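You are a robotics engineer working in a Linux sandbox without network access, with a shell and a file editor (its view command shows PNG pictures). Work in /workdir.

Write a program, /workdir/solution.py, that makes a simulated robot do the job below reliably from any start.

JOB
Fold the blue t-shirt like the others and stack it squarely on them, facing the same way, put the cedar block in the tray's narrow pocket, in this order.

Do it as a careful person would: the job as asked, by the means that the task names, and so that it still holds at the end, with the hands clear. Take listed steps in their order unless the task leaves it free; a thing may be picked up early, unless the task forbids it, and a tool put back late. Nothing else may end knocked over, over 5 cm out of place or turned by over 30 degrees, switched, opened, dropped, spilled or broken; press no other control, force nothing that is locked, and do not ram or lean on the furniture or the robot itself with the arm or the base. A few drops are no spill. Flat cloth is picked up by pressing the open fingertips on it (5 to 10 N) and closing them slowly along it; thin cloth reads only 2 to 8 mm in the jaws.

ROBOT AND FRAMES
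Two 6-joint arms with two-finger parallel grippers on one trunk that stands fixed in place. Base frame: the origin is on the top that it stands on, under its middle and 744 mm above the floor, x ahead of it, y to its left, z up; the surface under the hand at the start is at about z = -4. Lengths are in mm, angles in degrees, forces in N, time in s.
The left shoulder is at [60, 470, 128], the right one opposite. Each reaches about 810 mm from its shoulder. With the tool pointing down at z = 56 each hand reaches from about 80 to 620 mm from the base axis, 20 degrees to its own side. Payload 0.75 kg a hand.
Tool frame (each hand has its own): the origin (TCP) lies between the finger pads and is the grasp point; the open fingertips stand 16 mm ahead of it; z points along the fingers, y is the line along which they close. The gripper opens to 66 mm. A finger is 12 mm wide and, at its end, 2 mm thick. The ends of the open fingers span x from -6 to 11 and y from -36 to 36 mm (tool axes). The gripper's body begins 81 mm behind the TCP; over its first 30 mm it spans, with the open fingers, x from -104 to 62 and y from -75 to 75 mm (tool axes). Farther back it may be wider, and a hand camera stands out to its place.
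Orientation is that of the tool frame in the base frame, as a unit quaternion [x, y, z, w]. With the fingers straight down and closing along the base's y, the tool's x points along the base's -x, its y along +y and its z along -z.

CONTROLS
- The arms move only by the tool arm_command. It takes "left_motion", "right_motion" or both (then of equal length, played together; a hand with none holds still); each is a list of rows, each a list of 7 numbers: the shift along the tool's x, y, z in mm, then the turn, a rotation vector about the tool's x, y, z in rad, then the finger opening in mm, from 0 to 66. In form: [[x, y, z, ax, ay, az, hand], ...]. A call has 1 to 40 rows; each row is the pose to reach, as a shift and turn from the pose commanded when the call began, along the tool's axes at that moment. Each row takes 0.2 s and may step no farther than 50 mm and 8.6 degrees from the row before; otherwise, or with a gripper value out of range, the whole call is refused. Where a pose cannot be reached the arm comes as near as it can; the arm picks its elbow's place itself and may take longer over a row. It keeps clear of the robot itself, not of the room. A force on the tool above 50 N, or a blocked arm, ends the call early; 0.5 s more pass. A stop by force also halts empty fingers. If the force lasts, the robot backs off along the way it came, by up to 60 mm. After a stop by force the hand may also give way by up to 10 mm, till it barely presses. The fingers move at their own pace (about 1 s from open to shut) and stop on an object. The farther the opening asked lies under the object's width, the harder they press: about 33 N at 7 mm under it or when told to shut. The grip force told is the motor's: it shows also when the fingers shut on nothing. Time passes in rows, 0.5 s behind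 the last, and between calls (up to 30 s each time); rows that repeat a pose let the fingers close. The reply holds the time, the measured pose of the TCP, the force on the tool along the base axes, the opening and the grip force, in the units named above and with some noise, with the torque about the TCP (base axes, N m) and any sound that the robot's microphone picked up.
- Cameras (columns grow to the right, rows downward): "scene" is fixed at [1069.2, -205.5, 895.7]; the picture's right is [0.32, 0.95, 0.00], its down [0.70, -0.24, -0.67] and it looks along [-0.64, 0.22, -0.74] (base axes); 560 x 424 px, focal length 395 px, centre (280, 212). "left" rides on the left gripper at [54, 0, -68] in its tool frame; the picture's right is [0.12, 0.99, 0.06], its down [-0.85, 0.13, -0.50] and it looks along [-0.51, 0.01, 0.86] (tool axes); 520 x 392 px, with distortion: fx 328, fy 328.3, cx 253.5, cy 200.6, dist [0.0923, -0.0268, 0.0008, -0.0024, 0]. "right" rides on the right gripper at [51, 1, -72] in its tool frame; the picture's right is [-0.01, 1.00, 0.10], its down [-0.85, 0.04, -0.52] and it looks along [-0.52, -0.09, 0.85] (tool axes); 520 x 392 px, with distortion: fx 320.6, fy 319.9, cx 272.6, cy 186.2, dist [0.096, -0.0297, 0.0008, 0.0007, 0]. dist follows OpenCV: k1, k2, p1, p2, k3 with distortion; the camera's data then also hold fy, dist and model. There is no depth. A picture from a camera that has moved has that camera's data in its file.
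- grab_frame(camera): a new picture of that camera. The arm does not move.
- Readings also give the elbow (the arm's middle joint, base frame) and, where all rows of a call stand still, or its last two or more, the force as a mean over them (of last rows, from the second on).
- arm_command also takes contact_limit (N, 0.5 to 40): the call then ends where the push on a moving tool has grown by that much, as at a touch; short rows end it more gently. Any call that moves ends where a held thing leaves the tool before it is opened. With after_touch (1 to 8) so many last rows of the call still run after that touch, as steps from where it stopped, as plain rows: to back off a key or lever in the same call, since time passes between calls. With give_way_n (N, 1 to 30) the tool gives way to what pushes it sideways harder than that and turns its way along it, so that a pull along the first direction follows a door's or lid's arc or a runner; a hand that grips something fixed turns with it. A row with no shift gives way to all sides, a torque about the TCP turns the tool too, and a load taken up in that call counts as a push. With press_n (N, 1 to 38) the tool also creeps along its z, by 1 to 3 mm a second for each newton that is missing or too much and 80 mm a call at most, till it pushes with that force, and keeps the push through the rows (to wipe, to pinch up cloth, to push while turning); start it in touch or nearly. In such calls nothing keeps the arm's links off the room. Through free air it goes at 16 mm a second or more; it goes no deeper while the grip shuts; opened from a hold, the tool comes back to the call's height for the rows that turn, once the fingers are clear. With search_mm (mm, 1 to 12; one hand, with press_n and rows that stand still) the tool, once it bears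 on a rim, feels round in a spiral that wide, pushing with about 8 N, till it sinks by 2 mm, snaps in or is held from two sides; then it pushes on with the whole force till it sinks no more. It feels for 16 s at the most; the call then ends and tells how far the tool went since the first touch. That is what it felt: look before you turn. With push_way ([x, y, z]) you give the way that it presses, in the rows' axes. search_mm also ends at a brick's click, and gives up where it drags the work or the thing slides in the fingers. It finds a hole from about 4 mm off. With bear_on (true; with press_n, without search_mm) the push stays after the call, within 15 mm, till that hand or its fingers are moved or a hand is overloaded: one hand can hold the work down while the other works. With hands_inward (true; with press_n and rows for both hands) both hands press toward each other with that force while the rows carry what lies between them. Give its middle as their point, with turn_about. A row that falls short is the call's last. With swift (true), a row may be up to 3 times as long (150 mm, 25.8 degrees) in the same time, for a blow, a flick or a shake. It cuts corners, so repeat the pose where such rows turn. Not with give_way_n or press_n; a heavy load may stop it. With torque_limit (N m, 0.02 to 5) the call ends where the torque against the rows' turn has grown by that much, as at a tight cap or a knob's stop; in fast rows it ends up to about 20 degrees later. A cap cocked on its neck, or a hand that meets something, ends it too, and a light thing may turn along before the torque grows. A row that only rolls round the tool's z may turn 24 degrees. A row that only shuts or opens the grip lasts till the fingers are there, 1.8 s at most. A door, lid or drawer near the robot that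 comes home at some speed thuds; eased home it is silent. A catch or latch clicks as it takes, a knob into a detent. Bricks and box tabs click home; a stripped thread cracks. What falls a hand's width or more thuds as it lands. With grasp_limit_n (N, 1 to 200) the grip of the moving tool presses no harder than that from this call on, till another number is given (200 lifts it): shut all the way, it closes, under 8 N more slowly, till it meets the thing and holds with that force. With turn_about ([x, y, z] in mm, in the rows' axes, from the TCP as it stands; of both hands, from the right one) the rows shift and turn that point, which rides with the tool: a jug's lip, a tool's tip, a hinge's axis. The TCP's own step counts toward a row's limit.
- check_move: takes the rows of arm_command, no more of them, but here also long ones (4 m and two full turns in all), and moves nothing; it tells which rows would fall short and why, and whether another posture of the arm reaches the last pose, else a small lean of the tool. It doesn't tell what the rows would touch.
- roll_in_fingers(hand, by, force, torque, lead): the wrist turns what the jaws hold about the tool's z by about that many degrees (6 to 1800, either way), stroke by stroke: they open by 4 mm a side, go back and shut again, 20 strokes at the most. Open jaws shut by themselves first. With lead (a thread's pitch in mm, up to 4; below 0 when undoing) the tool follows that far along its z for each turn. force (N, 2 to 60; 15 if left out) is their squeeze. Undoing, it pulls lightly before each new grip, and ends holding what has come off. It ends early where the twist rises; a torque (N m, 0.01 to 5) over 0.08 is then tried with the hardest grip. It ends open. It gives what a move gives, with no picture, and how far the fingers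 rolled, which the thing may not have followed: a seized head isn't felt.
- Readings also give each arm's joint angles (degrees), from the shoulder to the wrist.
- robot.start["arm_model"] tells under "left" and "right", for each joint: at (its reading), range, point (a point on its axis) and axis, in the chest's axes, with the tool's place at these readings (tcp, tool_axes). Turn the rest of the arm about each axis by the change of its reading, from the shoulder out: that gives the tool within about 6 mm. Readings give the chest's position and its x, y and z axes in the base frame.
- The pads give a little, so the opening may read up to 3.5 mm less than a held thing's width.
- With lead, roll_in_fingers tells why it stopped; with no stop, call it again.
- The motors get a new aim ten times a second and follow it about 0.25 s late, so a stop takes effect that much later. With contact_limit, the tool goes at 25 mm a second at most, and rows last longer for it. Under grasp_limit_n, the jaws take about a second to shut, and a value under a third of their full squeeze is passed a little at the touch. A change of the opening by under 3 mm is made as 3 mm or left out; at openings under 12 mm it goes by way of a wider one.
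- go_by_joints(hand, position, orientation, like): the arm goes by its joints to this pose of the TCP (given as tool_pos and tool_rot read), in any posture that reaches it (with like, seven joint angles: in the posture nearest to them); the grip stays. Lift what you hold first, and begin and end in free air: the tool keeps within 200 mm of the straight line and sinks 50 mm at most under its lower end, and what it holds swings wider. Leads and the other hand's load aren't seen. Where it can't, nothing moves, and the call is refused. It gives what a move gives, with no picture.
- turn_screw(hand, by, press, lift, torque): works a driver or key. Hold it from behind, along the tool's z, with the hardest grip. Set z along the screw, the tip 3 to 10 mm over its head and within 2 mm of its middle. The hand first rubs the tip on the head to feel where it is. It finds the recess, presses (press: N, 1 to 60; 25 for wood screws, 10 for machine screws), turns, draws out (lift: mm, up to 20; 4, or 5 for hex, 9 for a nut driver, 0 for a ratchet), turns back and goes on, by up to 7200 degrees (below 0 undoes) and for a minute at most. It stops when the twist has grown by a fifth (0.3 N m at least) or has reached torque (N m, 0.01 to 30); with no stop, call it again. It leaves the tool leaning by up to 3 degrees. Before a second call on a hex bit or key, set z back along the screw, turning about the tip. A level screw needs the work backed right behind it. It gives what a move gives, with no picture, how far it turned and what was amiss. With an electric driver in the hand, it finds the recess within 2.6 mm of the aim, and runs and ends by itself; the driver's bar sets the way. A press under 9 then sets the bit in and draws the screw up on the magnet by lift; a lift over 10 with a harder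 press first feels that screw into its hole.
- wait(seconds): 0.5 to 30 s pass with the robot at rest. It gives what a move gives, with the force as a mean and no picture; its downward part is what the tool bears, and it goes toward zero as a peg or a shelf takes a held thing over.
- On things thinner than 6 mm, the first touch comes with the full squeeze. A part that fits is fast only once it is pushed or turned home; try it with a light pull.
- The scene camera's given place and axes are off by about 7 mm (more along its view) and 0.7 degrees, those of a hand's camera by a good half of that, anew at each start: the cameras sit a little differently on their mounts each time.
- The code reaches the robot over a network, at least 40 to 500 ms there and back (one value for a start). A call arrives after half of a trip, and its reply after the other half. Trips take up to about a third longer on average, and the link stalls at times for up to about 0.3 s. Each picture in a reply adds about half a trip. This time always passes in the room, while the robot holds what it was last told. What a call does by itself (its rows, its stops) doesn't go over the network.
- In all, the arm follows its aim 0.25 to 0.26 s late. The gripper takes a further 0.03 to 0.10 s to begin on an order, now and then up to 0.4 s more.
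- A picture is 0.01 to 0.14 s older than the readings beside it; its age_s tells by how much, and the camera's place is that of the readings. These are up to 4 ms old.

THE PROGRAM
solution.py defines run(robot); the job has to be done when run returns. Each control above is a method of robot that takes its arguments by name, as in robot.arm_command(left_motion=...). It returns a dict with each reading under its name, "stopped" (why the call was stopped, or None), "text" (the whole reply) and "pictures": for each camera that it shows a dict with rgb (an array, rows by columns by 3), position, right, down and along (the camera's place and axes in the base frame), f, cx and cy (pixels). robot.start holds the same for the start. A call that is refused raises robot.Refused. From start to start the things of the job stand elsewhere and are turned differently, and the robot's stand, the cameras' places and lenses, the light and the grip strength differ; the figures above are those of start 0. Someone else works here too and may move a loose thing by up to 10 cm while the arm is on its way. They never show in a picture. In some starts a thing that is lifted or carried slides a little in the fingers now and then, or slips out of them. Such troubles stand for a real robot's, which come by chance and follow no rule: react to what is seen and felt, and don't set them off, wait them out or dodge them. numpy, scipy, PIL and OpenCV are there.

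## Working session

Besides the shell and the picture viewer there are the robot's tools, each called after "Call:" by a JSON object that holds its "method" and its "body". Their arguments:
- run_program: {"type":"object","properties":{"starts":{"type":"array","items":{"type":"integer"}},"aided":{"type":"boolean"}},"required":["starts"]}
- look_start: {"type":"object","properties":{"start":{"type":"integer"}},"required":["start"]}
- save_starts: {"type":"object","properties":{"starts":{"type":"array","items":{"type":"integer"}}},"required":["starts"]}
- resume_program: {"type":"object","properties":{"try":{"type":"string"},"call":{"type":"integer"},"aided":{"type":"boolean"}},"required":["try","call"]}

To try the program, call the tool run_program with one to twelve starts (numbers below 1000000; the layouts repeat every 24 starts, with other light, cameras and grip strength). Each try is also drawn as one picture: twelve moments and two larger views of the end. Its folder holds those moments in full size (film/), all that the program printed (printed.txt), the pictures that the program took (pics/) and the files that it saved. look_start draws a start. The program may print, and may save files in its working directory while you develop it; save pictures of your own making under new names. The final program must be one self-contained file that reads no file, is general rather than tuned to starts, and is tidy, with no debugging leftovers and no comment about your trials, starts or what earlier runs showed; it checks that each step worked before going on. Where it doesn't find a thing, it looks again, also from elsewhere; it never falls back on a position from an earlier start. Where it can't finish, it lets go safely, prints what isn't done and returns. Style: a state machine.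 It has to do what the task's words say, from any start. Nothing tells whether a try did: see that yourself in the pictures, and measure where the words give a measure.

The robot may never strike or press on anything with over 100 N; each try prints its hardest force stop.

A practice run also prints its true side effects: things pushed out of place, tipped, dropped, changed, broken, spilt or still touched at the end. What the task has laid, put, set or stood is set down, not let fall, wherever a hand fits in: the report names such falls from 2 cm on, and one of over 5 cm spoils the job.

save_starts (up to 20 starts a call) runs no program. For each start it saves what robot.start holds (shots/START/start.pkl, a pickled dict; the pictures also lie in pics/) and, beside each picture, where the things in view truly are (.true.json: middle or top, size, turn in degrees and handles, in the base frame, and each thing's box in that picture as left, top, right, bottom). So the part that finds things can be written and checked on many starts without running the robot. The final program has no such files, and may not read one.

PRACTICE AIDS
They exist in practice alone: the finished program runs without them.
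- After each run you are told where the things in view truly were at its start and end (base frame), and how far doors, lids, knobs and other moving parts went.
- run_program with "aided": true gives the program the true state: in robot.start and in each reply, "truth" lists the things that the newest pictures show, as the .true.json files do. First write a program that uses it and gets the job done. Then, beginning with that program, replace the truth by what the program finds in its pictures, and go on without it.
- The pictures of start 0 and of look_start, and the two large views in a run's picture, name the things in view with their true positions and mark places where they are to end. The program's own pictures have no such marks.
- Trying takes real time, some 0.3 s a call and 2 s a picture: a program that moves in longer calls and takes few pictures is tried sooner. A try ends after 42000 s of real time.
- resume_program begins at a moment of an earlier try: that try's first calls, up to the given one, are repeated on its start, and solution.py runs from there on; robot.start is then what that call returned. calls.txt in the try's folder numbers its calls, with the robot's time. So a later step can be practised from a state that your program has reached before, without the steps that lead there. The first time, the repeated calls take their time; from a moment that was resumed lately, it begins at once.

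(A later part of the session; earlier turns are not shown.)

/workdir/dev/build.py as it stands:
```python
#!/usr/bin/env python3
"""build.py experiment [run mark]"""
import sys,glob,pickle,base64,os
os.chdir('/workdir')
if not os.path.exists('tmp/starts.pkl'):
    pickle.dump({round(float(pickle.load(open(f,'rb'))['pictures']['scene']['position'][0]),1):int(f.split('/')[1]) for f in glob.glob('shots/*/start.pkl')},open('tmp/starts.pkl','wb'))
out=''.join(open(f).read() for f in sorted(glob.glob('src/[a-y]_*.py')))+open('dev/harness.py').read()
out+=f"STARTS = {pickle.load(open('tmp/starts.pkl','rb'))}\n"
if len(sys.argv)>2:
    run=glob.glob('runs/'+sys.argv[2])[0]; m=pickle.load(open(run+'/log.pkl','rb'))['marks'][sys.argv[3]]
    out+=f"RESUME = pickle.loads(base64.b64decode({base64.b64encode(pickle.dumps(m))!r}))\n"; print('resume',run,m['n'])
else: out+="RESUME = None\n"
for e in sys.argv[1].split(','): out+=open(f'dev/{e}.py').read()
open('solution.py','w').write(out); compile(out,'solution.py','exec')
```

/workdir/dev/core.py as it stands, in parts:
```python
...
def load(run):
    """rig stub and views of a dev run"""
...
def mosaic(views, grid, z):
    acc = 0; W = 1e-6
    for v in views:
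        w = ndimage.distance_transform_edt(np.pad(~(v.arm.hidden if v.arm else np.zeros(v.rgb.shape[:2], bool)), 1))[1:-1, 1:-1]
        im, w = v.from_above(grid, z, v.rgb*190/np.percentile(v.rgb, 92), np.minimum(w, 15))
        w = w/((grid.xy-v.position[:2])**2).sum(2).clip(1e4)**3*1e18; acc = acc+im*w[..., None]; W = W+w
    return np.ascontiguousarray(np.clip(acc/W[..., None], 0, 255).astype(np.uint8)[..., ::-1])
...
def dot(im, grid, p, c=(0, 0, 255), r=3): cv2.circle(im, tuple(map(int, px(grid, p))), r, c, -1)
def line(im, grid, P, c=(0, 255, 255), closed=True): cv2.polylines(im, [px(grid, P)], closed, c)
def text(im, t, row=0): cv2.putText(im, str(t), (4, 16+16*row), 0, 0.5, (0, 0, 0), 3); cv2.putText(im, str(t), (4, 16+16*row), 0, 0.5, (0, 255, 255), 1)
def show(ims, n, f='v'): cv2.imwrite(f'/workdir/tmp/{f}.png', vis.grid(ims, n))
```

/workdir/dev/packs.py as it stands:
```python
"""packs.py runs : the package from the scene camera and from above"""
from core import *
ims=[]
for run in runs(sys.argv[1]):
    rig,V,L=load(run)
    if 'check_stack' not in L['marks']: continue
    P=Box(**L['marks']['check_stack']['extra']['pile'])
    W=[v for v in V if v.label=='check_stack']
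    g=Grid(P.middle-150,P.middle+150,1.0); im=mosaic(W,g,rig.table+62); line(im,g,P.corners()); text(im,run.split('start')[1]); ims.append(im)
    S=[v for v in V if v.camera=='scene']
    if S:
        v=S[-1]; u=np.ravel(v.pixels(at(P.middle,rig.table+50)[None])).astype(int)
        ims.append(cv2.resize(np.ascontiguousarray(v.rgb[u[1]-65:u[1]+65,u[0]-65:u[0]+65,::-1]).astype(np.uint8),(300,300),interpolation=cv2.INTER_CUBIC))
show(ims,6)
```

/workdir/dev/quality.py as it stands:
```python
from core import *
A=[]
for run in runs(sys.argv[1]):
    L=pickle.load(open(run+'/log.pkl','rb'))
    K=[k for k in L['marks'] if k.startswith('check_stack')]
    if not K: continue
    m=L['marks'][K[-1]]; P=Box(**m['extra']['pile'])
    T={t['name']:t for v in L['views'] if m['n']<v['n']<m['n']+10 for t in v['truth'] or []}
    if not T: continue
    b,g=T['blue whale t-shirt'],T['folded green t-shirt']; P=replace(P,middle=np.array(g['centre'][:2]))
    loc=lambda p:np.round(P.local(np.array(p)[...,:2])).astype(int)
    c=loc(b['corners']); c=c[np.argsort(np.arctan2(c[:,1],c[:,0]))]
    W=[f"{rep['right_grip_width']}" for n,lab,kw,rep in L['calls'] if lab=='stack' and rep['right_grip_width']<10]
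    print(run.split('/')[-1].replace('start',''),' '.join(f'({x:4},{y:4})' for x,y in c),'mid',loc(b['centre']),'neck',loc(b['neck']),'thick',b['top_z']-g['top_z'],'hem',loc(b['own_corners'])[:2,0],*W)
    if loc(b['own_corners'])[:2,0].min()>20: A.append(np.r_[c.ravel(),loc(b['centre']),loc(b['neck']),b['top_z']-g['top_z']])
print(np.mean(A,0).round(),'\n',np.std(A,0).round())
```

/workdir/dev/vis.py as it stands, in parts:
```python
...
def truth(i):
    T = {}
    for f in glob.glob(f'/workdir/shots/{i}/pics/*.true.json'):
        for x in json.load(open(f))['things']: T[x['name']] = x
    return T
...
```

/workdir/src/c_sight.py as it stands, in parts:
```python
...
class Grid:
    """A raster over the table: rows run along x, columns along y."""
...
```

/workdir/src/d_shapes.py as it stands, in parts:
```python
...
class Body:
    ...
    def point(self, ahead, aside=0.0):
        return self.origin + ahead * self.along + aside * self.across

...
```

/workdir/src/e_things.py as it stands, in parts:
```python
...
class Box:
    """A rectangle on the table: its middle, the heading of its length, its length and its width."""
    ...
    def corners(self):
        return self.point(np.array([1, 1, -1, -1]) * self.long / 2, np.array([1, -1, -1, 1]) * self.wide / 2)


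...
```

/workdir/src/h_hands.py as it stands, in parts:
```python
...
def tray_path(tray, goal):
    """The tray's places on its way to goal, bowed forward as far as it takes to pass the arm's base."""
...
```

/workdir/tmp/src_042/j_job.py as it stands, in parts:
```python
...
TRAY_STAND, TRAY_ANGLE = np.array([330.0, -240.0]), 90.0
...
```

View /workdir/tmp/v.png

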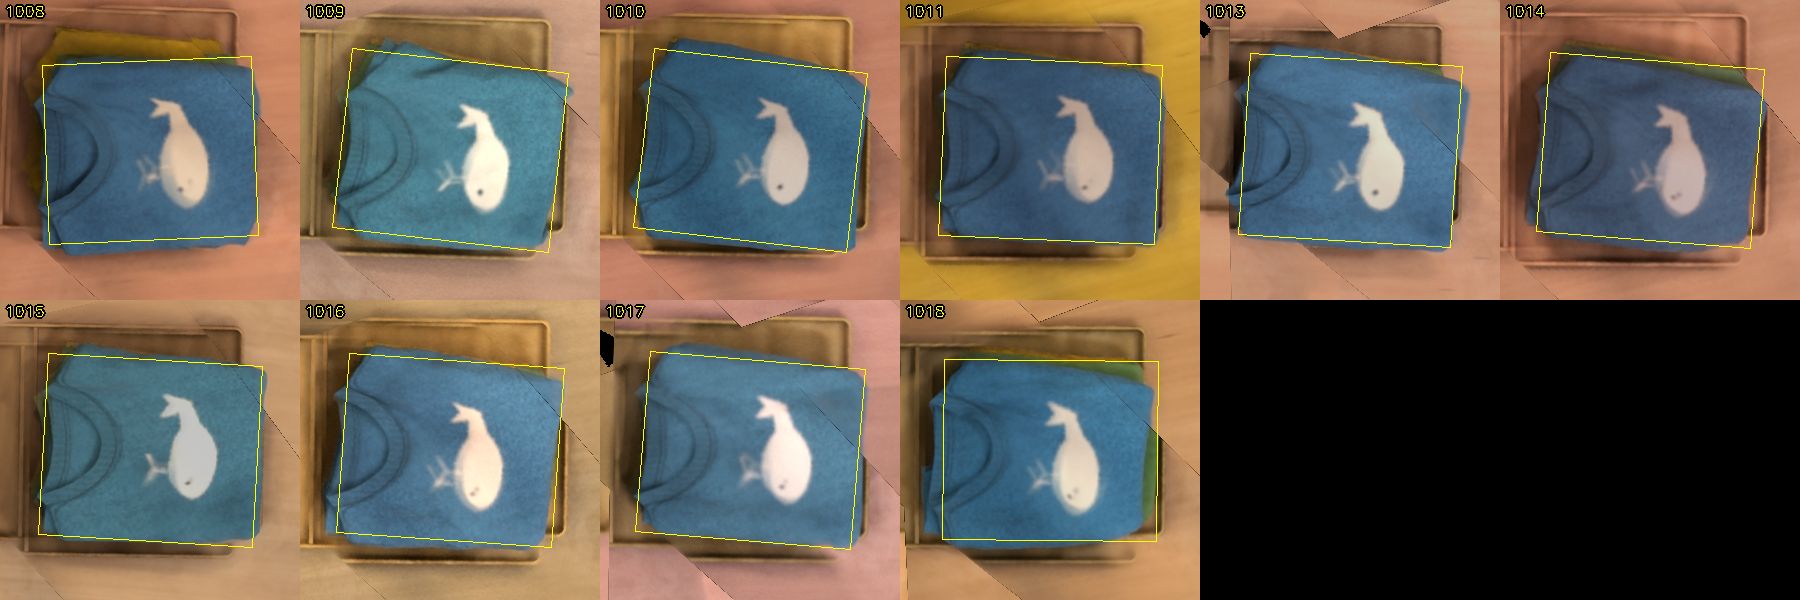

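```bash
cd /workdir; python3 dev/build.py g6,probe && timeout 550 python3 dev/fake.py 1019 1008 1015 1018 23 18 13 | head -30
```

```text
1019
IndexError('list index out of range')
1008
  bow 20 0  bow 20 0Done.
1015
  bow 20 0  bow 20 0Done.
1018
  bow 20 0  bow 20 0Done.
23
  bow 20 10  bow 20 10Done.
18
IndexError('list index out of range')
13
  bow 20 0  bow 20 0Done.
```

Call:
{"method": "run_program", "body": {"starts": [1012,1013,1019,2003,1020,1021,1022,1024,1026,1028,1029,1031], "aided": true}}

```text
start 1012: the program ran to its end; ended at 438 s after 261 calls; force stops 0; side effects: none; picture: runs/045_start1012/film.png
truly, at the start (base frame, mm): blue whale t-shirt middle [507.0, 362.0, 27.0], its own corners (two of the hem, then the upper outer ends) [[475.0, 353.0, 5.0], [500.0, 344.0, -2.0], [559.0, 271.0, -2.0], [488.0, 464.0, -2.0]], the middle of its top edge [553.0, 375.0, -2.0], 21% lying open; cedar block middle [326.0, 426.0, 7.0], turned -29.0 degrees; tray's narrow pocket top [164.0, -270.0, 1.0], turned 86.0 degrees; folded green t-shirt middle [321.0, -283.0, 31.0]; folded yellow t-shirt middle [323.0, -280.0, 11.0]; bamboo wardrobe tray middle [288.0, -279.0, 4.0], turned 86.0 degrees
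truly, at the end (base frame, mm): blue whale t-shirt middle [351.0, -277.0, 52.0], its own corners (two of the hem, then the upper outer ends) [[241.0, -287.0, 42.0], [258.0, -214.0, 42.0], [324.0, -297.0, 55.0], [339.0, -240.0, 40.0]], the middle of its top edge [243.0, -274.0, 54.0], 27% lying open; cedar block middle [181.0, -264.0, 12.0], turned 86.0 degrees; tray's narrow pocket top [178.0, -262.0, 1.0], turned 86.0 degrees; folded green t-shirt middle [336.0, -279.0, 30.0]; folded yellow t-shirt middle [338.0, -276.0, 11.0]; bamboo wardrobe tray middle [301.0, -271.0, 4.0], turned 86.0 degrees
Done.

start 1013: the program ran to its end; ended at 364 s after 244 calls; force stops 0; side effects: none; picture: runs/045_start1013/film.png
truly, at the start (base frame, mm): blue whale t-shirt middle [446.0, 331.0, 29.0], its own corners (two of the hem, then the upper outer ends) [[418.0, 311.0, 7.0], [445.0, 312.0, 0.0], [525.0, 263.0, 0.0], [394.0, 420.0, 0.0]], the middle of its top edge [484.0, 359.0, 0.0], 21% lying open; cedar block middle [347.0, 244.0, 9.0], turned -105.0 degrees; tray's narrow pocket top [310.0, -286.0, 3.0], turned 52.0 degrees; bamboo wardrobe tray middle [402.0, -358.0, 6.0], turned 52.0 degrees; folded green t-shirt middle [423.0, -377.0, 33.0]; folded yellow t-shirt middle [426.0, -376.0, 13.0]
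truly, at the end (base frame, mm): blue whale t-shirt middle [431.0, -388.0, 52.0], its own corners (two of the hem, then the upper outer ends) [[338.0, -340.0, 45.0], [392.0, -270.0, 47.0], [394.0, -393.0, 51.0], [449.0, -352.0, 43.0]], the middle of its top edge [348.0, -317.0, 56.0], 29% lying open; cedar block middle [314.0, -286.0, 13.0], turned 52.0 degrees; tray's narrow pocket top [316.0, -281.0, 3.0], turned 52.0 degrees; folded green t-shirt middle [425.0, -378.0, 32.0]; folded yellow t-shirt middle [429.0, -377.0, 13.0]; bamboo wardrobe tray middle [408.0, -353.0, 6.0], turned 52.0 degrees
Done.

start 1019: the program ran to its end; ended at 425 s after 258 calls; force stops 0; side effects: none; picture: runs/045_start1019/film.png
truly, at the start (base frame, mm): blue whale t-shirt middle [621.0, 252.0, 22.0], its own corners (two of the hem, then the upper outer ends) [[588.0, 245.0, 0.0], [613.0, 235.0, -7.0], [668.0, 159.0, -7.0], [607.0, 355.0, -6.0]], the middle of its top edge [667.0, 264.0, -6.0], 21% lying open; cedar block middle [421.0, 310.0, 4.0], turned 159.0 degrees; tray's narrow pocket top [263.0, -390.0, -3.0], turned 59.0 degrees
truly, at the end (base frame, mm): blue whale t-shirt middle [431.0, -472.0, 47.0], its own corners (two of the hem, then the upper outer ends) [[304.0, -458.0, 38.0], [382.0, -403.0, 48.0], [381.0, -476.0, 42.0], [443.0, -431.0, 35.0]], the middle of its top edge [337.0, -421.0, 44.0], 29% lying open; cedar block middle [270.0, -386.0, 9.0], turned 61.0 degrees; tray's narrow pocket top [272.0, -385.0, -3.0], turned 61.0 degrees; folded green t-shirt middle [420.0, -468.0, 25.0]; bamboo wardrobe tray middle [388.0, -450.0, 0.0], turned 61.0 degrees; folded yellow t-shirt middle [423.0, -467.0, 7.0]
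Done.

start 2003: the program ran to its end; ended at 554 s after 324 calls; force stops 1, the hardest at 50 N; side effects: none; picture: runs/045_start2003/film.png
truly, at the start (base frame, mm): blue whale t-shirt middle [621.0, 252.0, 22.0], its own corners (two of the hem, then the upper outer ends) [[588.0, 245.0, 0.0], [613.0, 235.0, -7.0], [668.0, 159.0, -7.0], [607.0, 355.0, -6.0]], the middle of its top edge [667.0, 263.0, -6.0], 21% lying open; cedar block middle [421.0, 310.0, 4.0], turned 159.0 degrees; tray's narrow pocket top [262.0, -390.0, -3.0], turned 59.0 degrees
truly, at the end (base frame, mm): blue whale t-shirt middle [432.0, -478.0, 47.0], its own corners (two of the hem, then the upper outer ends) [[318.0, -459.0, 38.0], [370.0, -396.0, 42.0], [397.0, -479.0, 51.0], [420.0, -423.0, 36.0]], the middle of its top edge [329.0, -445.0, 51.0], 28% lying open; cedar block middle [278.0, -385.0, 9.0], turned 66.0 degrees; tray's narrow pocket top [270.0, -388.0, -3.0], turned 65.0 degrees; folded green t-shirt middle [420.0, -465.0, 26.0]; folded yellow t-shirt middle [423.0, -463.0, 7.0]; bamboo wardrobe tray middle [392.0, -444.0, 0.0], turned 65.0 degrees
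fetch_tray: a move ended early: stopped in row 15 (right hand): the force on the tool passed its limit at 50 N (the readings are from after the stop); the commanded pose is now the measured one
Done.

start 1020: the program ran to its end; ended at 425 s after 248 calls; force stops 0; side effects: none; picture: runs/045_start1020/film.png
truly, at the start (base frame, mm): blue whale t-shirt middle [566.0, 341.0, 21.0], its own corners (two of the hem, then the upper outer ends) [[533.0, 333.0, -1.0], [558.0, 324.0, -8.0], [616.0, 250.0, -8.0], [548.0, 443.0, -8.0]], the middle of its top edge [611.0, 354.0, -7.0], 21% lying open; cedar block middle [349.0, 348.0, 2.0], turned 131.0 degrees; tray's narrow pocket top [457.0, -386.0, -4.0], turned 89.0 degrees
truly, at the end (base frame, mm): blue whale t-shirt middle [618.0, -380.0, 46.0], its own corners (two of the hem, then the upper outer ends) [[517.0, -412.0, 37.0], [519.0, -332.0, 35.0], [600.0, -405.0, 50.0], [596.0, -345.0, 34.0]], the middle of its top edge [506.0, -383.0, 46.0], 28% lying open; cedar block middle [461.0, -383.0, 7.0], turned -87.0 degrees; tray's narrow pocket top [458.0, -385.0, -4.0], turned 91.0 degrees; bamboo wardrobe tray middle [576.0, -383.0, -2.0], turned 91.0 degrees; folded green t-shirt middle [608.0, -383.0, 23.0]; folded yellow t-shirt middle [610.0, -380.0, 5.0]
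Done.

start 1021: the program ran to its end; ended at 394 s after 257 calls; force stops 0; side effects: none; picture: runs/045_start1021/film.png
truly, at the start (base frame, mm): blue whale t-shirt middle [484.0, 461.0, 24.0], its own corners (two of the hem, then the upper outer ends) [[453.0, 447.0, 2.0], [479.0, 443.0, -5.0], [549.0, 380.0, -5.0], [449.0, 559.0, -5.0]], the middle of its top edge [526.0, 482.0, -5.0], 21% lying open; cedar block middle [335.0, 424.0, 5.0], turned 54.0 degrees; tray's narrow pocket top [468.0, -338.0, -2.0], turned 71.0 degrees; folded green t-shirt middle [610.0, -388.0, 28.0]; bamboo wardrobe tray middle [580.0, -376.0, 1.0], turned 71.0 degrees; folded yellow t-shirt middle [613.0, -386.0, 8.0]
truly, at the end (base frame, mm): blue whale t-shirt middle [618.0, -381.0, 49.0], its own corners (two of the hem, then the upper outer ends) [[517.0, -357.0, 39.0], [558.0, -314.0, 38.0], [577.0, -387.0, 46.0], [611.0, -319.0, 35.0]], the middle of its top edge [507.0, -354.0, 51.0], 27% lying open; cedar block middle [481.0, -322.0, 9.0], turned -109.0 degrees; tray's narrow pocket top [478.0, -322.0, -2.0], turned 73.0 degrees; folded green t-shirt middle [618.0, -373.0, 27.0]; bamboo wardrobe tray middle [591.0, -358.0, 1.0], turned 73.0 degrees; folded yellow t-shirt middle [621.0, -371.0, 8.0]
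Done.

start 1022: the program ran to its end; ended at 380 s after 252 calls; force stops 0; side effects: none; picture: runs/045_start1022/film.png
truly, at the start (base frame, mm): blue whale t-shirt middle [610.0, 398.0, 22.0], its own corners (two of the hem, then the upper outer ends) [[577.0, 390.0, 0.0], [602.0, 380.0, -7.0], [660.0, 307.0, -7.0], [592.0, 500.0, -7.0]], the middle of its top edge [655.0, 411.0, -7.0], 21% lying open; cedar block middle [409.0, 403.0, 3.0], turned -41.0 degrees; tray's narrow pocket top [292.0, -483.0, -3.0], turned 117.0 degrees; folded green t-shirt middle [436.0, -409.0, 26.0]; folded yellow t-shirt middle [437.0, -406.0, 6.0]; bamboo wardrobe tray middle [405.0, -424.0, 0.0], turned 117.0 degrees
truly, at the end (base frame, mm): blue whale t-shirt middle [466.0, -396.0, 48.0], its own corners (two of the hem, then the upper outer ends) [[388.0, -445.0, 44.0], [384.0, -420.0, 43.0], [453.0, -440.0, 50.0], [424.0, -357.0, 33.0]], the middle of its top edge [364.0, -451.0, 41.0], 26% lying open; cedar block middle [302.0, -470.0, 8.0], turned 119.0 degrees; tray's narrow pocket top [300.0, -473.0, -3.0], turned 118.0 degrees; folded green t-shirt middle [446.0, -396.0, 25.0]; bamboo wardrobe tray middle [413.0, -413.0, 0.0], turned 118.0 degrees; folded yellow t-shirt middle [447.0, -393.0, 6.0]
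Done.

start 1024: the program ran to its end; ended at 424 s after 257 calls; force stops 0; side effects: none; picture: runs/045_start1024/film.png
truly, at the start (base frame, mm): blue whale t-shirt middle [300.0, 407.0, 28.0], its own corners (two of the hem, then the upper outer ends) [[268.0, 399.0, 6.0], [292.0, 390.0, -1.0], [349.0, 315.0, -1.0], [285.0, 509.0, 0.0]], the middle of its top edge [346.0, 419.0, 0.0], 21% lying open; cedar block middle [257.0, 307.0, 8.0], turned 170.0 degrees; tray's narrow pocket top [273.0, -365.0, 3.0], turned 94.0 degrees; folded green t-shirt middle [437.0, -355.0, 33.0]; folded yellow t-shirt middle [439.0, -353.0, 13.0]; bamboo wardrobe tray middle [402.0, -356.0, 6.0], turned 94.0 degrees
truly, at the end (base frame, mm): blue whale t-shirt middle [455.0, -356.0, 54.0], its own corners (two of the hem, then the upper outer ends) [[372.0, -359.0, 44.0], [369.0, -337.0, 44.0], [413.0, -394.0, 52.0], [446.0, -320.0, 43.0]], the middle of its top edge [336.0, -353.0, 46.0], 29% lying open; cedar block middle [275.0, -363.0, 13.0], turned 94.0 degrees; tray's narrow pocket top [276.0, -362.0, 3.0], turned 95.0 degrees; folded green t-shirt middle [440.0, -357.0, 31.0]; bamboo wardrobe tray middle [405.0, -351.0, 6.0], turned 95.0 degrees; folded yellow t-shirt middle [442.0, -354.0, 12.0]
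Done.

start 1026: the program ran to its end; ended at 413 s after 251 calls; force stops 0; side effects: none; picture: runs/045_start1026/film.png
truly, at the start (base frame, mm): blue whale t-shirt middle [504.0, 247.0, 21.0], its own corners (two of the hem, then the upper outer ends) [[471.0, 253.0, -1.0], [490.0, 234.0, -8.0], [513.0, 143.0, -8.0], [529.0, 347.0, -8.0]], the middle of its top edge [551.0, 241.0, -8.0], 22% lying open; cedar block middle [290.0, 323.0, 1.0], turned -166.0 degrees; tray's narrow pocket top [230.0, -559.0, -5.0], turned 107.0 degrees
truly, at the end (base frame, mm): blue whale t-shirt middle [391.0, -510.0, 47.0], its own corners (two of the hem, then the upper outer ends) [[309.0, -533.0, 37.0], [313.0, -514.0, 42.0], [360.0, -553.0, 47.0], [371.0, -478.0, 33.0]], the middle of its top edge [270.0, -540.0, 37.0], 29% lying open; cedar block middle [238.0, -552.0, 6.0], turned 112.0 degrees; folded green t-shirt middle [374.0, -514.0, 23.0]; folded yellow t-shirt middle [375.0, -511.0, 5.0]; bamboo wardrobe tray middle [342.0, -512.0, -2.0], turned 112.0 degrees
Done.

start 1028: the program ran to its end; ended at 389 s after 276 calls; force stops 0; side effects: none; picture: runs/045_start1028/film.png
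truly, at the start (base frame, mm): blue whale t-shirt middle [381.0, 499.0, 28.0], its own corners (two of the hem, then the upper outer ends) [[355.0, 477.0, 6.0], [381.0, 480.0, -1.0], [466.0, 439.0, -1.0], [320.0, 583.0, 0.0]], the middle of its top edge [416.0, 530.0, 0.0], 21% lying open; cedar block middle [171.0, 365.0, 9.0], turned -90.0 degrees; tray's narrow pocket top [309.0, -424.0, 3.0], turned 102.0 degrees; folded green t-shirt middle [466.0, -400.0, 32.0]; folded yellow t-shirt middle [468.0, -397.0, 13.0]; bamboo wardrobe tray middle [430.0, -399.0, 6.0], turned 102.0 degrees
truly, at the end (base frame, mm): blue whale t-shirt middle [475.0, -393.0, 54.0], its own corners (two of the hem, then the upper outer ends) [[380.0, -438.0, 43.0], [364.0, -369.0, 44.0], [454.0, -430.0, 48.0], [454.0, -365.0, 42.0]], the middle of its top edge [365.0, -412.0, 56.0], 27% lying open; cedar block middle [316.0, -416.0, 14.0], turned 104.0 degrees; tray's narrow pocket top [314.0, -416.0, 3.0], turned 104.0 degrees; folded green t-shirt middle [472.0, -390.0, 31.0]; bamboo wardrobe tray middle [434.0, -387.0, 6.0], turned 104.0 degrees; folded yellow t-shirt middle [473.0, -387.0, 12.0]
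Done.

start 1029: the program ran to its end; ended at 459 s after 271 calls; force stops 0; side effects: none; picture: runs/045_start1029/film.png
truly, at the start (base frame, mm): blue whale t-shirt middle [593.0, 334.0, 26.0], its own corners (two of the hem, then the upper outer ends) [[562.0, 321.0, 4.0], [588.0, 315.0, -3.0], [655.0, 250.0, -3.0], [561.0, 432.0, -3.0]], the middle of its top edge [636.0, 353.0, -3.0], 21% lying open; cedar block middle [419.0, 431.0, 7.0], turned -179.0 degrees; tray's narrow pocket top [323.0, -448.0, 1.0], turned 90.0 degrees
truly, at the end (base frame, mm): blue whale t-shirt middle [494.0, -457.0, 52.0], its own corners (two of the hem, then the upper outer ends) [[377.0, -478.0, 42.0], [390.0, -399.0, 44.0], [447.0, -489.0, 51.0], [508.0, -405.0, 40.0]], the middle of its top edge [393.0, -466.0, 49.0], 26% lying open; cedar block middle [321.0, -455.0, 13.0], turned 91.0 degrees; tray's narrow pocket top [325.0, -451.0, 1.0], turned 91.0 degrees; folded green t-shirt middle [483.0, -455.0, 30.0]; bamboo wardrobe tray middle [459.0, -449.0, 4.0], turned 91.0 degrees; folded yellow t-shirt middle [485.0, -453.0, 11.0]
Done.

start 1031: the program ran to its end; ended at 399 s after 262 calls; force stops 0; side effects: none; picture: runs/045_start1031/film.png
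truly, at the start (base frame, mm): blue whale t-shirt middle [274.0, 418.0, 22.0], its own corners (two of the hem, then the upper outer ends) [[241.0, 410.0, 0.0], [266.0, 401.0, -7.0], [323.0, 327.0, -7.0], [258.0, 521.0, -6.0]], the middle of its top edge [320.0, 431.0, -6.0], 21% lying open; cedar block middle [162.0, 358.0, 3.0], turned 141.0 degrees; tray's narrow pocket top [286.0, -444.0, -3.0], turned 122.0 degrees; folded green t-shirt middle [426.0, -358.0, 27.0]; bamboo wardrobe tray middle [396.0, -376.0, 0.0], turned 122.0 degrees; folded yellow t-shirt middle [427.0, -355.0, 7.0]
truly, at the end (base frame, mm): blue whale t-shirt middle [446.0, -342.0, 48.0], its own corners (two of the hem, then the upper outer ends) [[374.0, -425.0, 38.0], [343.0, -355.0, 38.0], [435.0, -382.0, 52.0], [407.0, -316.0, 34.0]], the middle of its top edge [351.0, -402.0, 42.0], 27% lying open; cedar block middle [292.0, -436.0, 8.0], turned 123.0 degrees; tray's narrow pocket top [293.0, -437.0, -3.0], turned 122.0 degrees; folded green t-shirt middle [437.0, -350.0, 25.0]; bamboo wardrobe tray middle [403.0, -368.0, 0.0], turned 122.0 degrees; folded yellow t-shirt middle [438.0, -347.0, 6.0]
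Done.
```

```bash
cd /workdir/dev; python3 quality.py '045*'; python3 packs.py '045*'; grep -B14 -A16 "!! TROUBLE" ../runs/045_start2003/dev.txt | cut -c1-200
```

```text
045_1012 (-121, -74) (  74,-100) (  99,  79) (-105,  82) mid [-15  -3] neck [92  1] thick 30.0 hem [94 83] 4.3 4.0
045_1013 (-107, -84) (  91, -97) ( 100,  93) (-108,  95) mid [-11   4] neck [98  4] thick 31.0 hem [91 96] 4.6 4.1
045_1019 (-115, -80) (  81,-105) ( 107,  87) (-110,  85) mid [-11  -3] neck [95 -2] thick 28.0 hem [107  64] 6.0 3.9
045_1020 (-107, -77) (  83,-102) (  98,  87) (-104,  90) mid [-10  -2] neck [102  -4] thick 32.0 hem [92 87] 4.8 4.2
045_1021 (-106, -61) (  80, -93) ( 111,  85) ( -82,  93) mid [-2  7] neck [111  17] thick 36.0 hem [101  78] 5.2 3.0
045_1022 (-108, -72) (  81, -90) (  89,  92) (-113,  86) mid [-18  10] neck [99  4] thick 38.0 hem [75 66] 4.3 3.9
045_1024 (-113, -82) (  85, -98) (  83,  87) (-109,  87) mid [-16  -1] neck [103  -7] thick 33.0 hem [67 70] 4.7 3.9
045_1026 (-116, -72) (  84,-103) (  97,  80) ( -98,  87) mid [-17   3] neck [107  -8] thick 37.0 hem [67 59] 4.7 3.1
045_1028 (-112, -64) (  76, -98) ( 108,  76) ( -86,  81) mid [-2  3] neck [108  -9] thick 36.0 hem [101  97] 4.4 4.0
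045_1029 (-112, -75) (  85, -96) ( 102,  93) ( -91,  79) mid [-10   1] neck [88 19] thick 37.0 hem [103  98] 4.9 4.5
045_1031 (-114, -66) (  76,-102) (  92,  86) (-114,  61) mid [-12  -3] neck [100  -1] thick 38.0 hem [93 82] 4.9 3.2
045_2003 (-112, -78) (  82, -77) (  86, 108) (-111,  84) mid [-16   7] neck [90 26] thick 29.0 hem [92 75] 4.2 3.8
[-112.  -74.   82.  -97.   98.   88. -103.   84.  -12.    2.   99.    3.   34.] 
 [ 4.  7.  4.  7.  8.  8. 10.  8.  5.  4.  7. 11.  4.]
[161] check_move None right hand would fall short: row 1, 2 (row 1: joint 6 at its end (1 is at the shoulder); s
[162] check_move None right hand would fall short: row 1, 2 (row 1: joint 6 at its end (1 is at the shoulder); s
[163] check_move None right hand would fall short: row 1, 2 (row 1: joint 6 at its end (1 is at the shoulder); s
[164] check_move None right hand would fall short: row 1, 2 (row 1: joint 6 at its end (1 is at the shoulder); s
[165] check_move None right hand would fall short: row 1, 2 (row 1: joint 6 at its end (1 is at the shoulder); s
[166] fetch_tray rows=31 t=276.4 real=1144   
    r [ 230.3 -369.8   91.7] d=[-0.4  0.8 -0.1] yaw=-122 lean=[0. 0.] F=[1.2, 0.1, 1.4] w=65.9 g=0.1
    ~ fit_tray (np.float64(0.838131843805313), Box([ 375.9 -460.1] -30.7° 341x254))
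[168] fetch_tray rows=3 t=278.4 real=1146   
    r [ 228.  -373.3   21.5] d=[-1.1 -0.2 -0.3] yaw=-121 lean=[0. 0.] F=[0.6, -0.3, 2.5] w=35.8 g=0.1
[169] fetch_tray rows=3 t=280.8 real=1150   
    r [ 229.4 -374.3   -1.5] d=[ 0.3 -1.1 -1.3] yaw=-121 lean=[0. 0.] F=[1.0, -0.4, 8.5] w=5.1 g=33.1
[170] fetch_tray rows=20 t=284.6 real=1168  stopped in row 15 (right hand): the force on the tool passed its limit at 50 N (the readings are from after the stop); the commanded pose is now the measure
    r [ 283.2 -463.6    1.2] d=[-46.8 -53.    1.4] yaw=0 lean=[0. 0.] F=[-0.8, 0.5, 4.2] w=28.5 g=32.8
!! TROUBLE fetch_tray a move ended early: stopped in row 15 (right hand): the force on the tool passed its limit at 50 N (the readings are from after the stop); the commanded pose is now the measured 
[171] fetch_tray rows=2 t=285.8 real=1170   
    l [329.8 439.1 250.6] d=[-0.2 -0.9 -1.2] yaw=-20 lean=[0. 0.] F=[1.1, 0.0, 0.3] w=65.9 g=0.1
[172] fetch_tray rows=5 t=287.8 real=1172   
    r [ 287.3 -463.2  140.9] d=[ 4.1  0.4 -0.9] yaw=-40 lean=[-5.  2.] F=[-0.4, 0.1, -2.8] w=53.1 g=0.0
[173] fetch_tray rows=1 t=288.8 real=1172   
    l [329.8 439.1 250.6] d=[-0.2 -0.9 -1.2] yaw=-20 lean=[0. 0.] F=[0.4, -1.7, 0.2] w=65.9 g=0.1
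[174] fetch_tray rows=8 t=291.2 real=1174   
    r [ 328.7 -437.8  251.8] d=[-1.3  2.2  0. ] yaw=20 lean=[0. 0.] F=[-3.3, -1.5, -2.7] w=65.9 g=0.1
== fetch_tray+ 174
[175] fetch_tray rows=1 t=292.2 real=1175   
    l [328.9 439.6 251.1] d=[-1.1 -0.4 -0.8] yaw=-20 lean=[0. 0.] F=[-4.0, -0.3, -2.5] w=65.9 g=0.1
[176] fetch_tray rows=9 t=294.8 real=1178   
    r [ 244.  -171.5  290.1] d=[-14.8  -2.8  -1.8] yaw=-45 lean=[0. 0.] F=[-1.9, -4.6, -4.4] w=65.9 g=0.0
[178] fetch_tray rows=9 t=297.8 real=1180   
    r [ 237.4 -274.7  291.8] d=[ 2.1 -0.2 -0. ] yaw=20 lean=[0. 0.] F=[2.8, 2.6, 2.4] w=65.9 g=0.0
[180] fetch_tray rows=10 t=301.1 real=1183   
```

View /workdir/tmp/v.png

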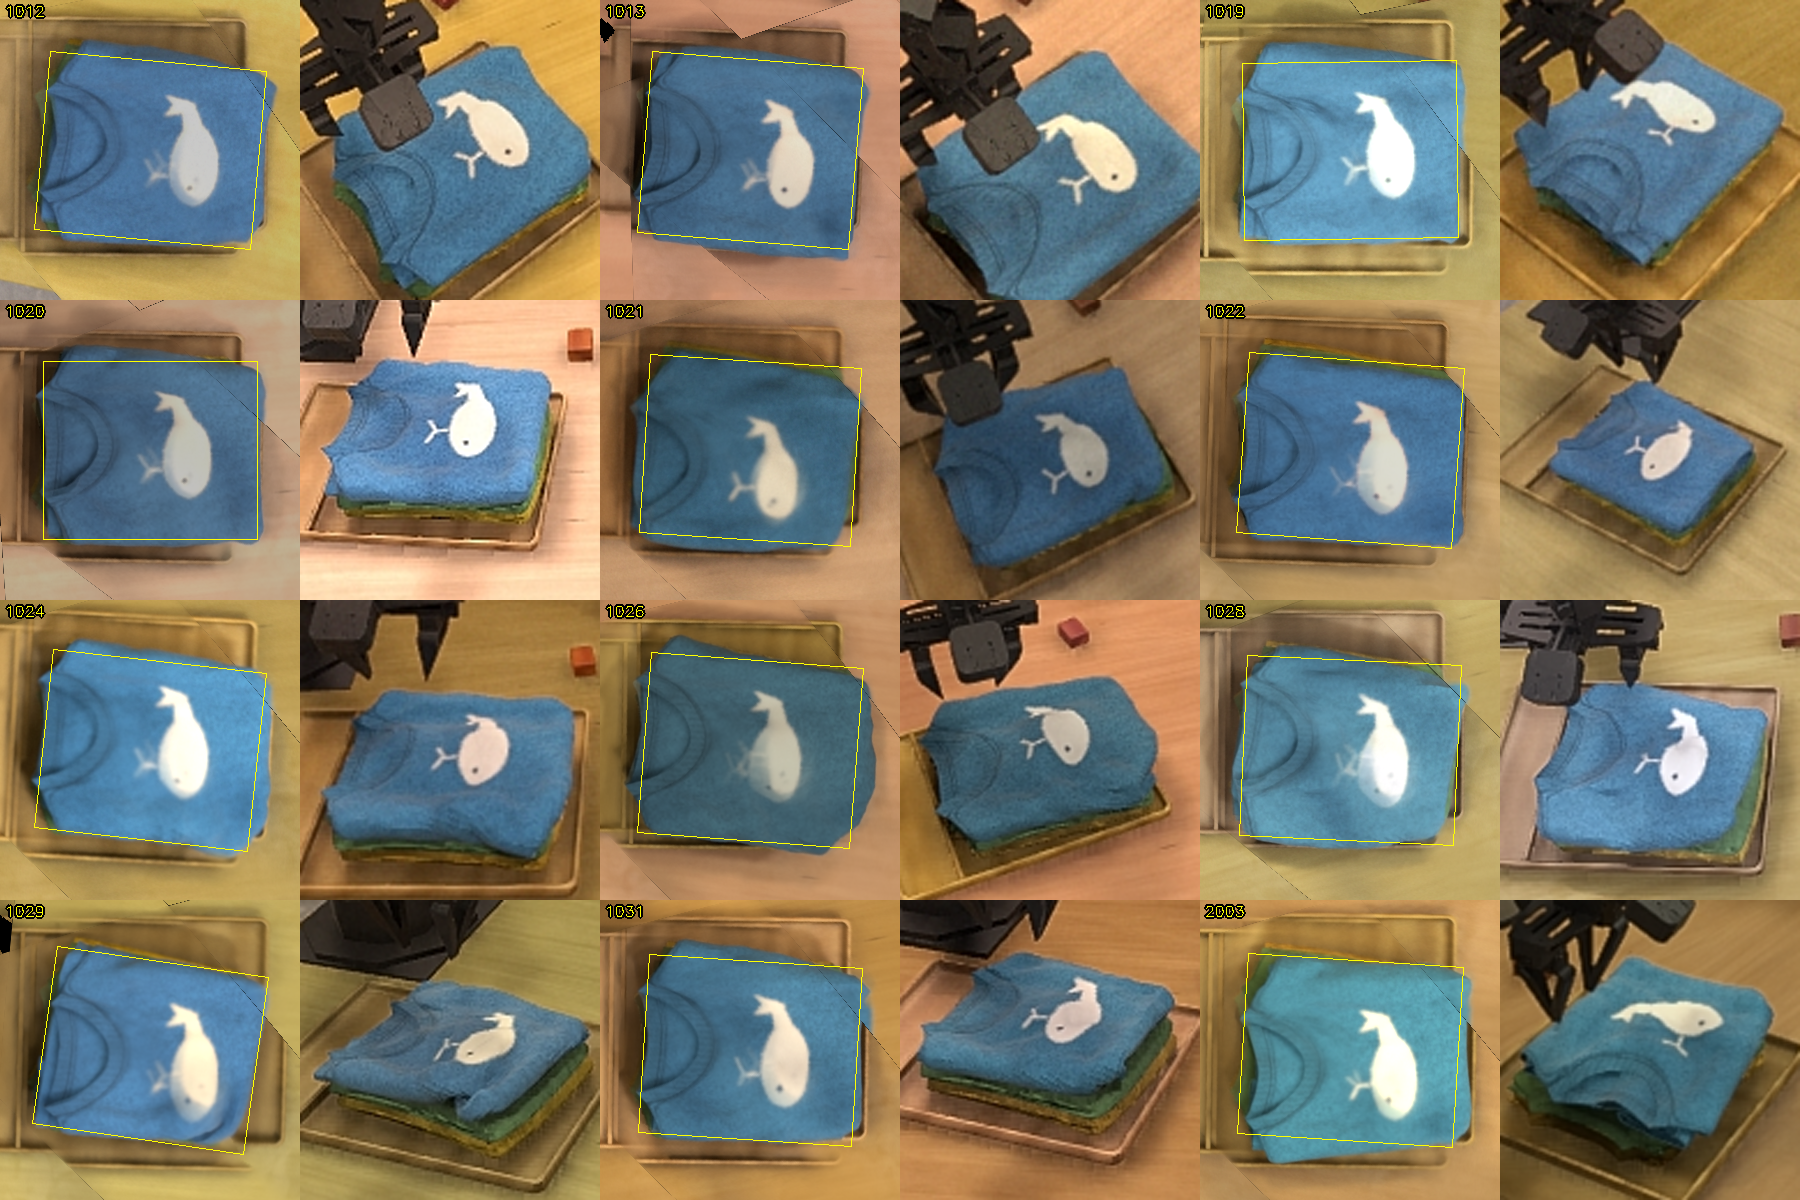

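```bash
cd /workdir/dev; cat slides.py; python3 slides.py '045*' | cut -c1-260; cat > x8.py <<'EOF'
from core import *
rig,V,L=load('/workdir/runs/045_start2003')
print([r['text'][:900] for n,l,k,r in L['calls'] if n==170])
ims=[]
for k in ('fetch_tray','fetch_tray+','fetch_tray++'):
    W=[v for v in V if v.label==k][:4 if k!='fetch_tray' else 3]; g=Grid((50,-680),(650,0),1.3); im=mosaic(W,g,rig.table+15); text(im,k); ims.append(im)
    t=[t for v in W for n,t in v.truth.items() if 'bamboo' in n][0]; print(k,t['centre'],t['yaw']-90)
    if k=='fetch_tray':
        tray=Box(np.array([375.9,-460.1]),-30.7,341,254)
        for i,b in enumerate(tray_path(tray,replace(tray,middle=TRAY_STAND,angle=90.))): dot(im,g,b.point(-170)); (i in(7,14,19)) and line(im,g,b.corners())
    dot(im,g,np.array([283,-463]),(0,255,0))
show(ims,3)
EOF
python3 x8.py
```

```text
import sys,re,glob
for g in sys.argv[1:]:
  for r in sorted(glob.glob('/workdir/runs/'+g)):
    T=open(r+'/dev.txt').read().split('\n'); out=[]; st=None
    for i,l in enumerate(T):
        if l.startswith('=='):
            st=l.split()[1].rstrip('+')
            if st in('fetch_tray','return_tray'): out.append('|'+st[0].upper()); best=None; shown=False
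        if st in('fetch_tray','return_tray'):
            m=re.match(r'\s+~ fit_tray \(np.float64\(([\d.\-e]+)\), Box\(\[\s*([\d.\-]+)\s+([\d.\-]+)\s*\] ([\d.\-]+)',l)
            if m and float(m[1])>1.5 and not shown: out.append(f'({float(m[2]):.0f},{float(m[3]):.0f},{float(m[4]):.0f})'); shown=True
            m=re.search(r'w=([\d.]+) g=([\d.]+)',l)
            if m and float(m[2])>10: out.append(f'{float(m[1]):.0f}'+('!' if 'stopped' in T[i-1] else ''))
    print(r.split('/')[-1],' '.join(out))
045_start1012 |F (289,-276,-4) 5 11 6 5 |F (339,-242,90) |R (340,-242,90) 5 12 8 6 5 |R (302,-268,-4)
045_start1013 |F (405,-362,-39) 4 15 9 5 |F (344,-244,88) |R 5 6 4 |R (411,-365,-39)
045_start1019 |F (377,-459,-32) 5 8 5 |F (332,-245,90) |R (331,-245,90) 5 8 5 |R (389,-450,-30)
045_start1020 |F (577,-385,-1) 4 4 |F (332,-240,89) |R (332,-239,89) 4 4 |R (578,-379,1)
045_start1021 |F (580,-384,-20) 4 13 4 |F (344,-244,89) |R (344,-245,89) 4 4 |R (590,-366,-19)
045_start1022 |F (414,-421,28) 5 13 5 |F (339,-243,88) |R (341,-242,88) 5 12 8 6 5 |R (421,-409,29)
045_start1024 |F (396,-356,4) 5 16 12 8 5 |F (343,-248,87) |R (343,-247,87) 5 10 8 6 5 |R (398,-351,5)
045_start1026 |F (355,-524,17) 4 15 8 5 |F (344,-240,89) |R (343,-242,89) 4 5 |R (356,-510,22)
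045_start1028 |F (430,-401,12) 5 21 14 9 6 5 |F (341,-244,90) |R (341,-244,90) 5 22 15 10 7 5 |R (434,-388,13)
045_start1029 |F (462,-443,0) 5 22 15 10 7 5 |F (339,-246,89) |R (339,-246,89) 5 21 14 9 6 |R (464,-410,7) 5 6 5 |R (464,-445,1)
045_start1031 |F (406,-372,32) 5 14 10 6 5 |F (339,-243,89) |R (339,-243,89) 5 14 11 9 6 5 |R (415,-364,33)
045_start2003 |F (376,-460,-32) 5 28! |F (446,-467,-4) 5 13 9 6 5 |F (350,-227,91) 5 5 |F (332,-248,89) |R (331,-248,89) 5 14 9 7 5 |R (394,-438,-26) 5 5 |R (393,-444,-26)
["time: 284.6\nleft_tool_pos: [326.9, 439.4, 267.4]\nleft_tool_rot: [0.16, 0.987, 0.003, -0.008]\nleft_wrist_force: [-1.4, -0.4, -1.6]\nleft_moment: [0.04, -0.05, 0.03]\nleft_grip_width: 65.9\nleft_grasp_force: 0.1\nleft_joint angles: [6.8, -16.1, 0.0, 99.5, -0.4, 97.6, -11.7]\nleft_elbow: [34.0, 473.1, 432.9]\nright_tool_pos: [286.3, -468.0, 15.5]\nright_tool_rot: [0.287, 0.957, -0.018, -0.032]\nright_wrist_force: [-0.8, 0.5, 4.2]\nright_moment: [-0.23, -0.2, -1.08]\nright_grip_width: 28.5\nright_grasp_force: 32.8\nright_joint angles: [1.2, -4.9, 0.0, 141.3, -1.1, 47.7, 35.4]\nright_elbow: [93.9, -468.9, 432.1]\nright joints allow a turn about the tool's z of: [140.0, -210.0]\nchest position: [-0.0, -0.1, 128.0]\nchest axes: [[1.0, 0.0001, 0.0001], [-0.0001, 1.0, -0.0001], [-0.0001, 0.0001, 1.0]]\nstops so far: 1, the hardest at 50 N\nstopped in row 15 (right hand): the force on the tool passed its limit at 5"]
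fetch_tray [377.0, -459.0, 0.0] -31.0
fetch_tray+ [451.0, -477.0, 0.0] -3.0
fetch_tray++ [350.0, -227.0, 0.0] -268.0
```

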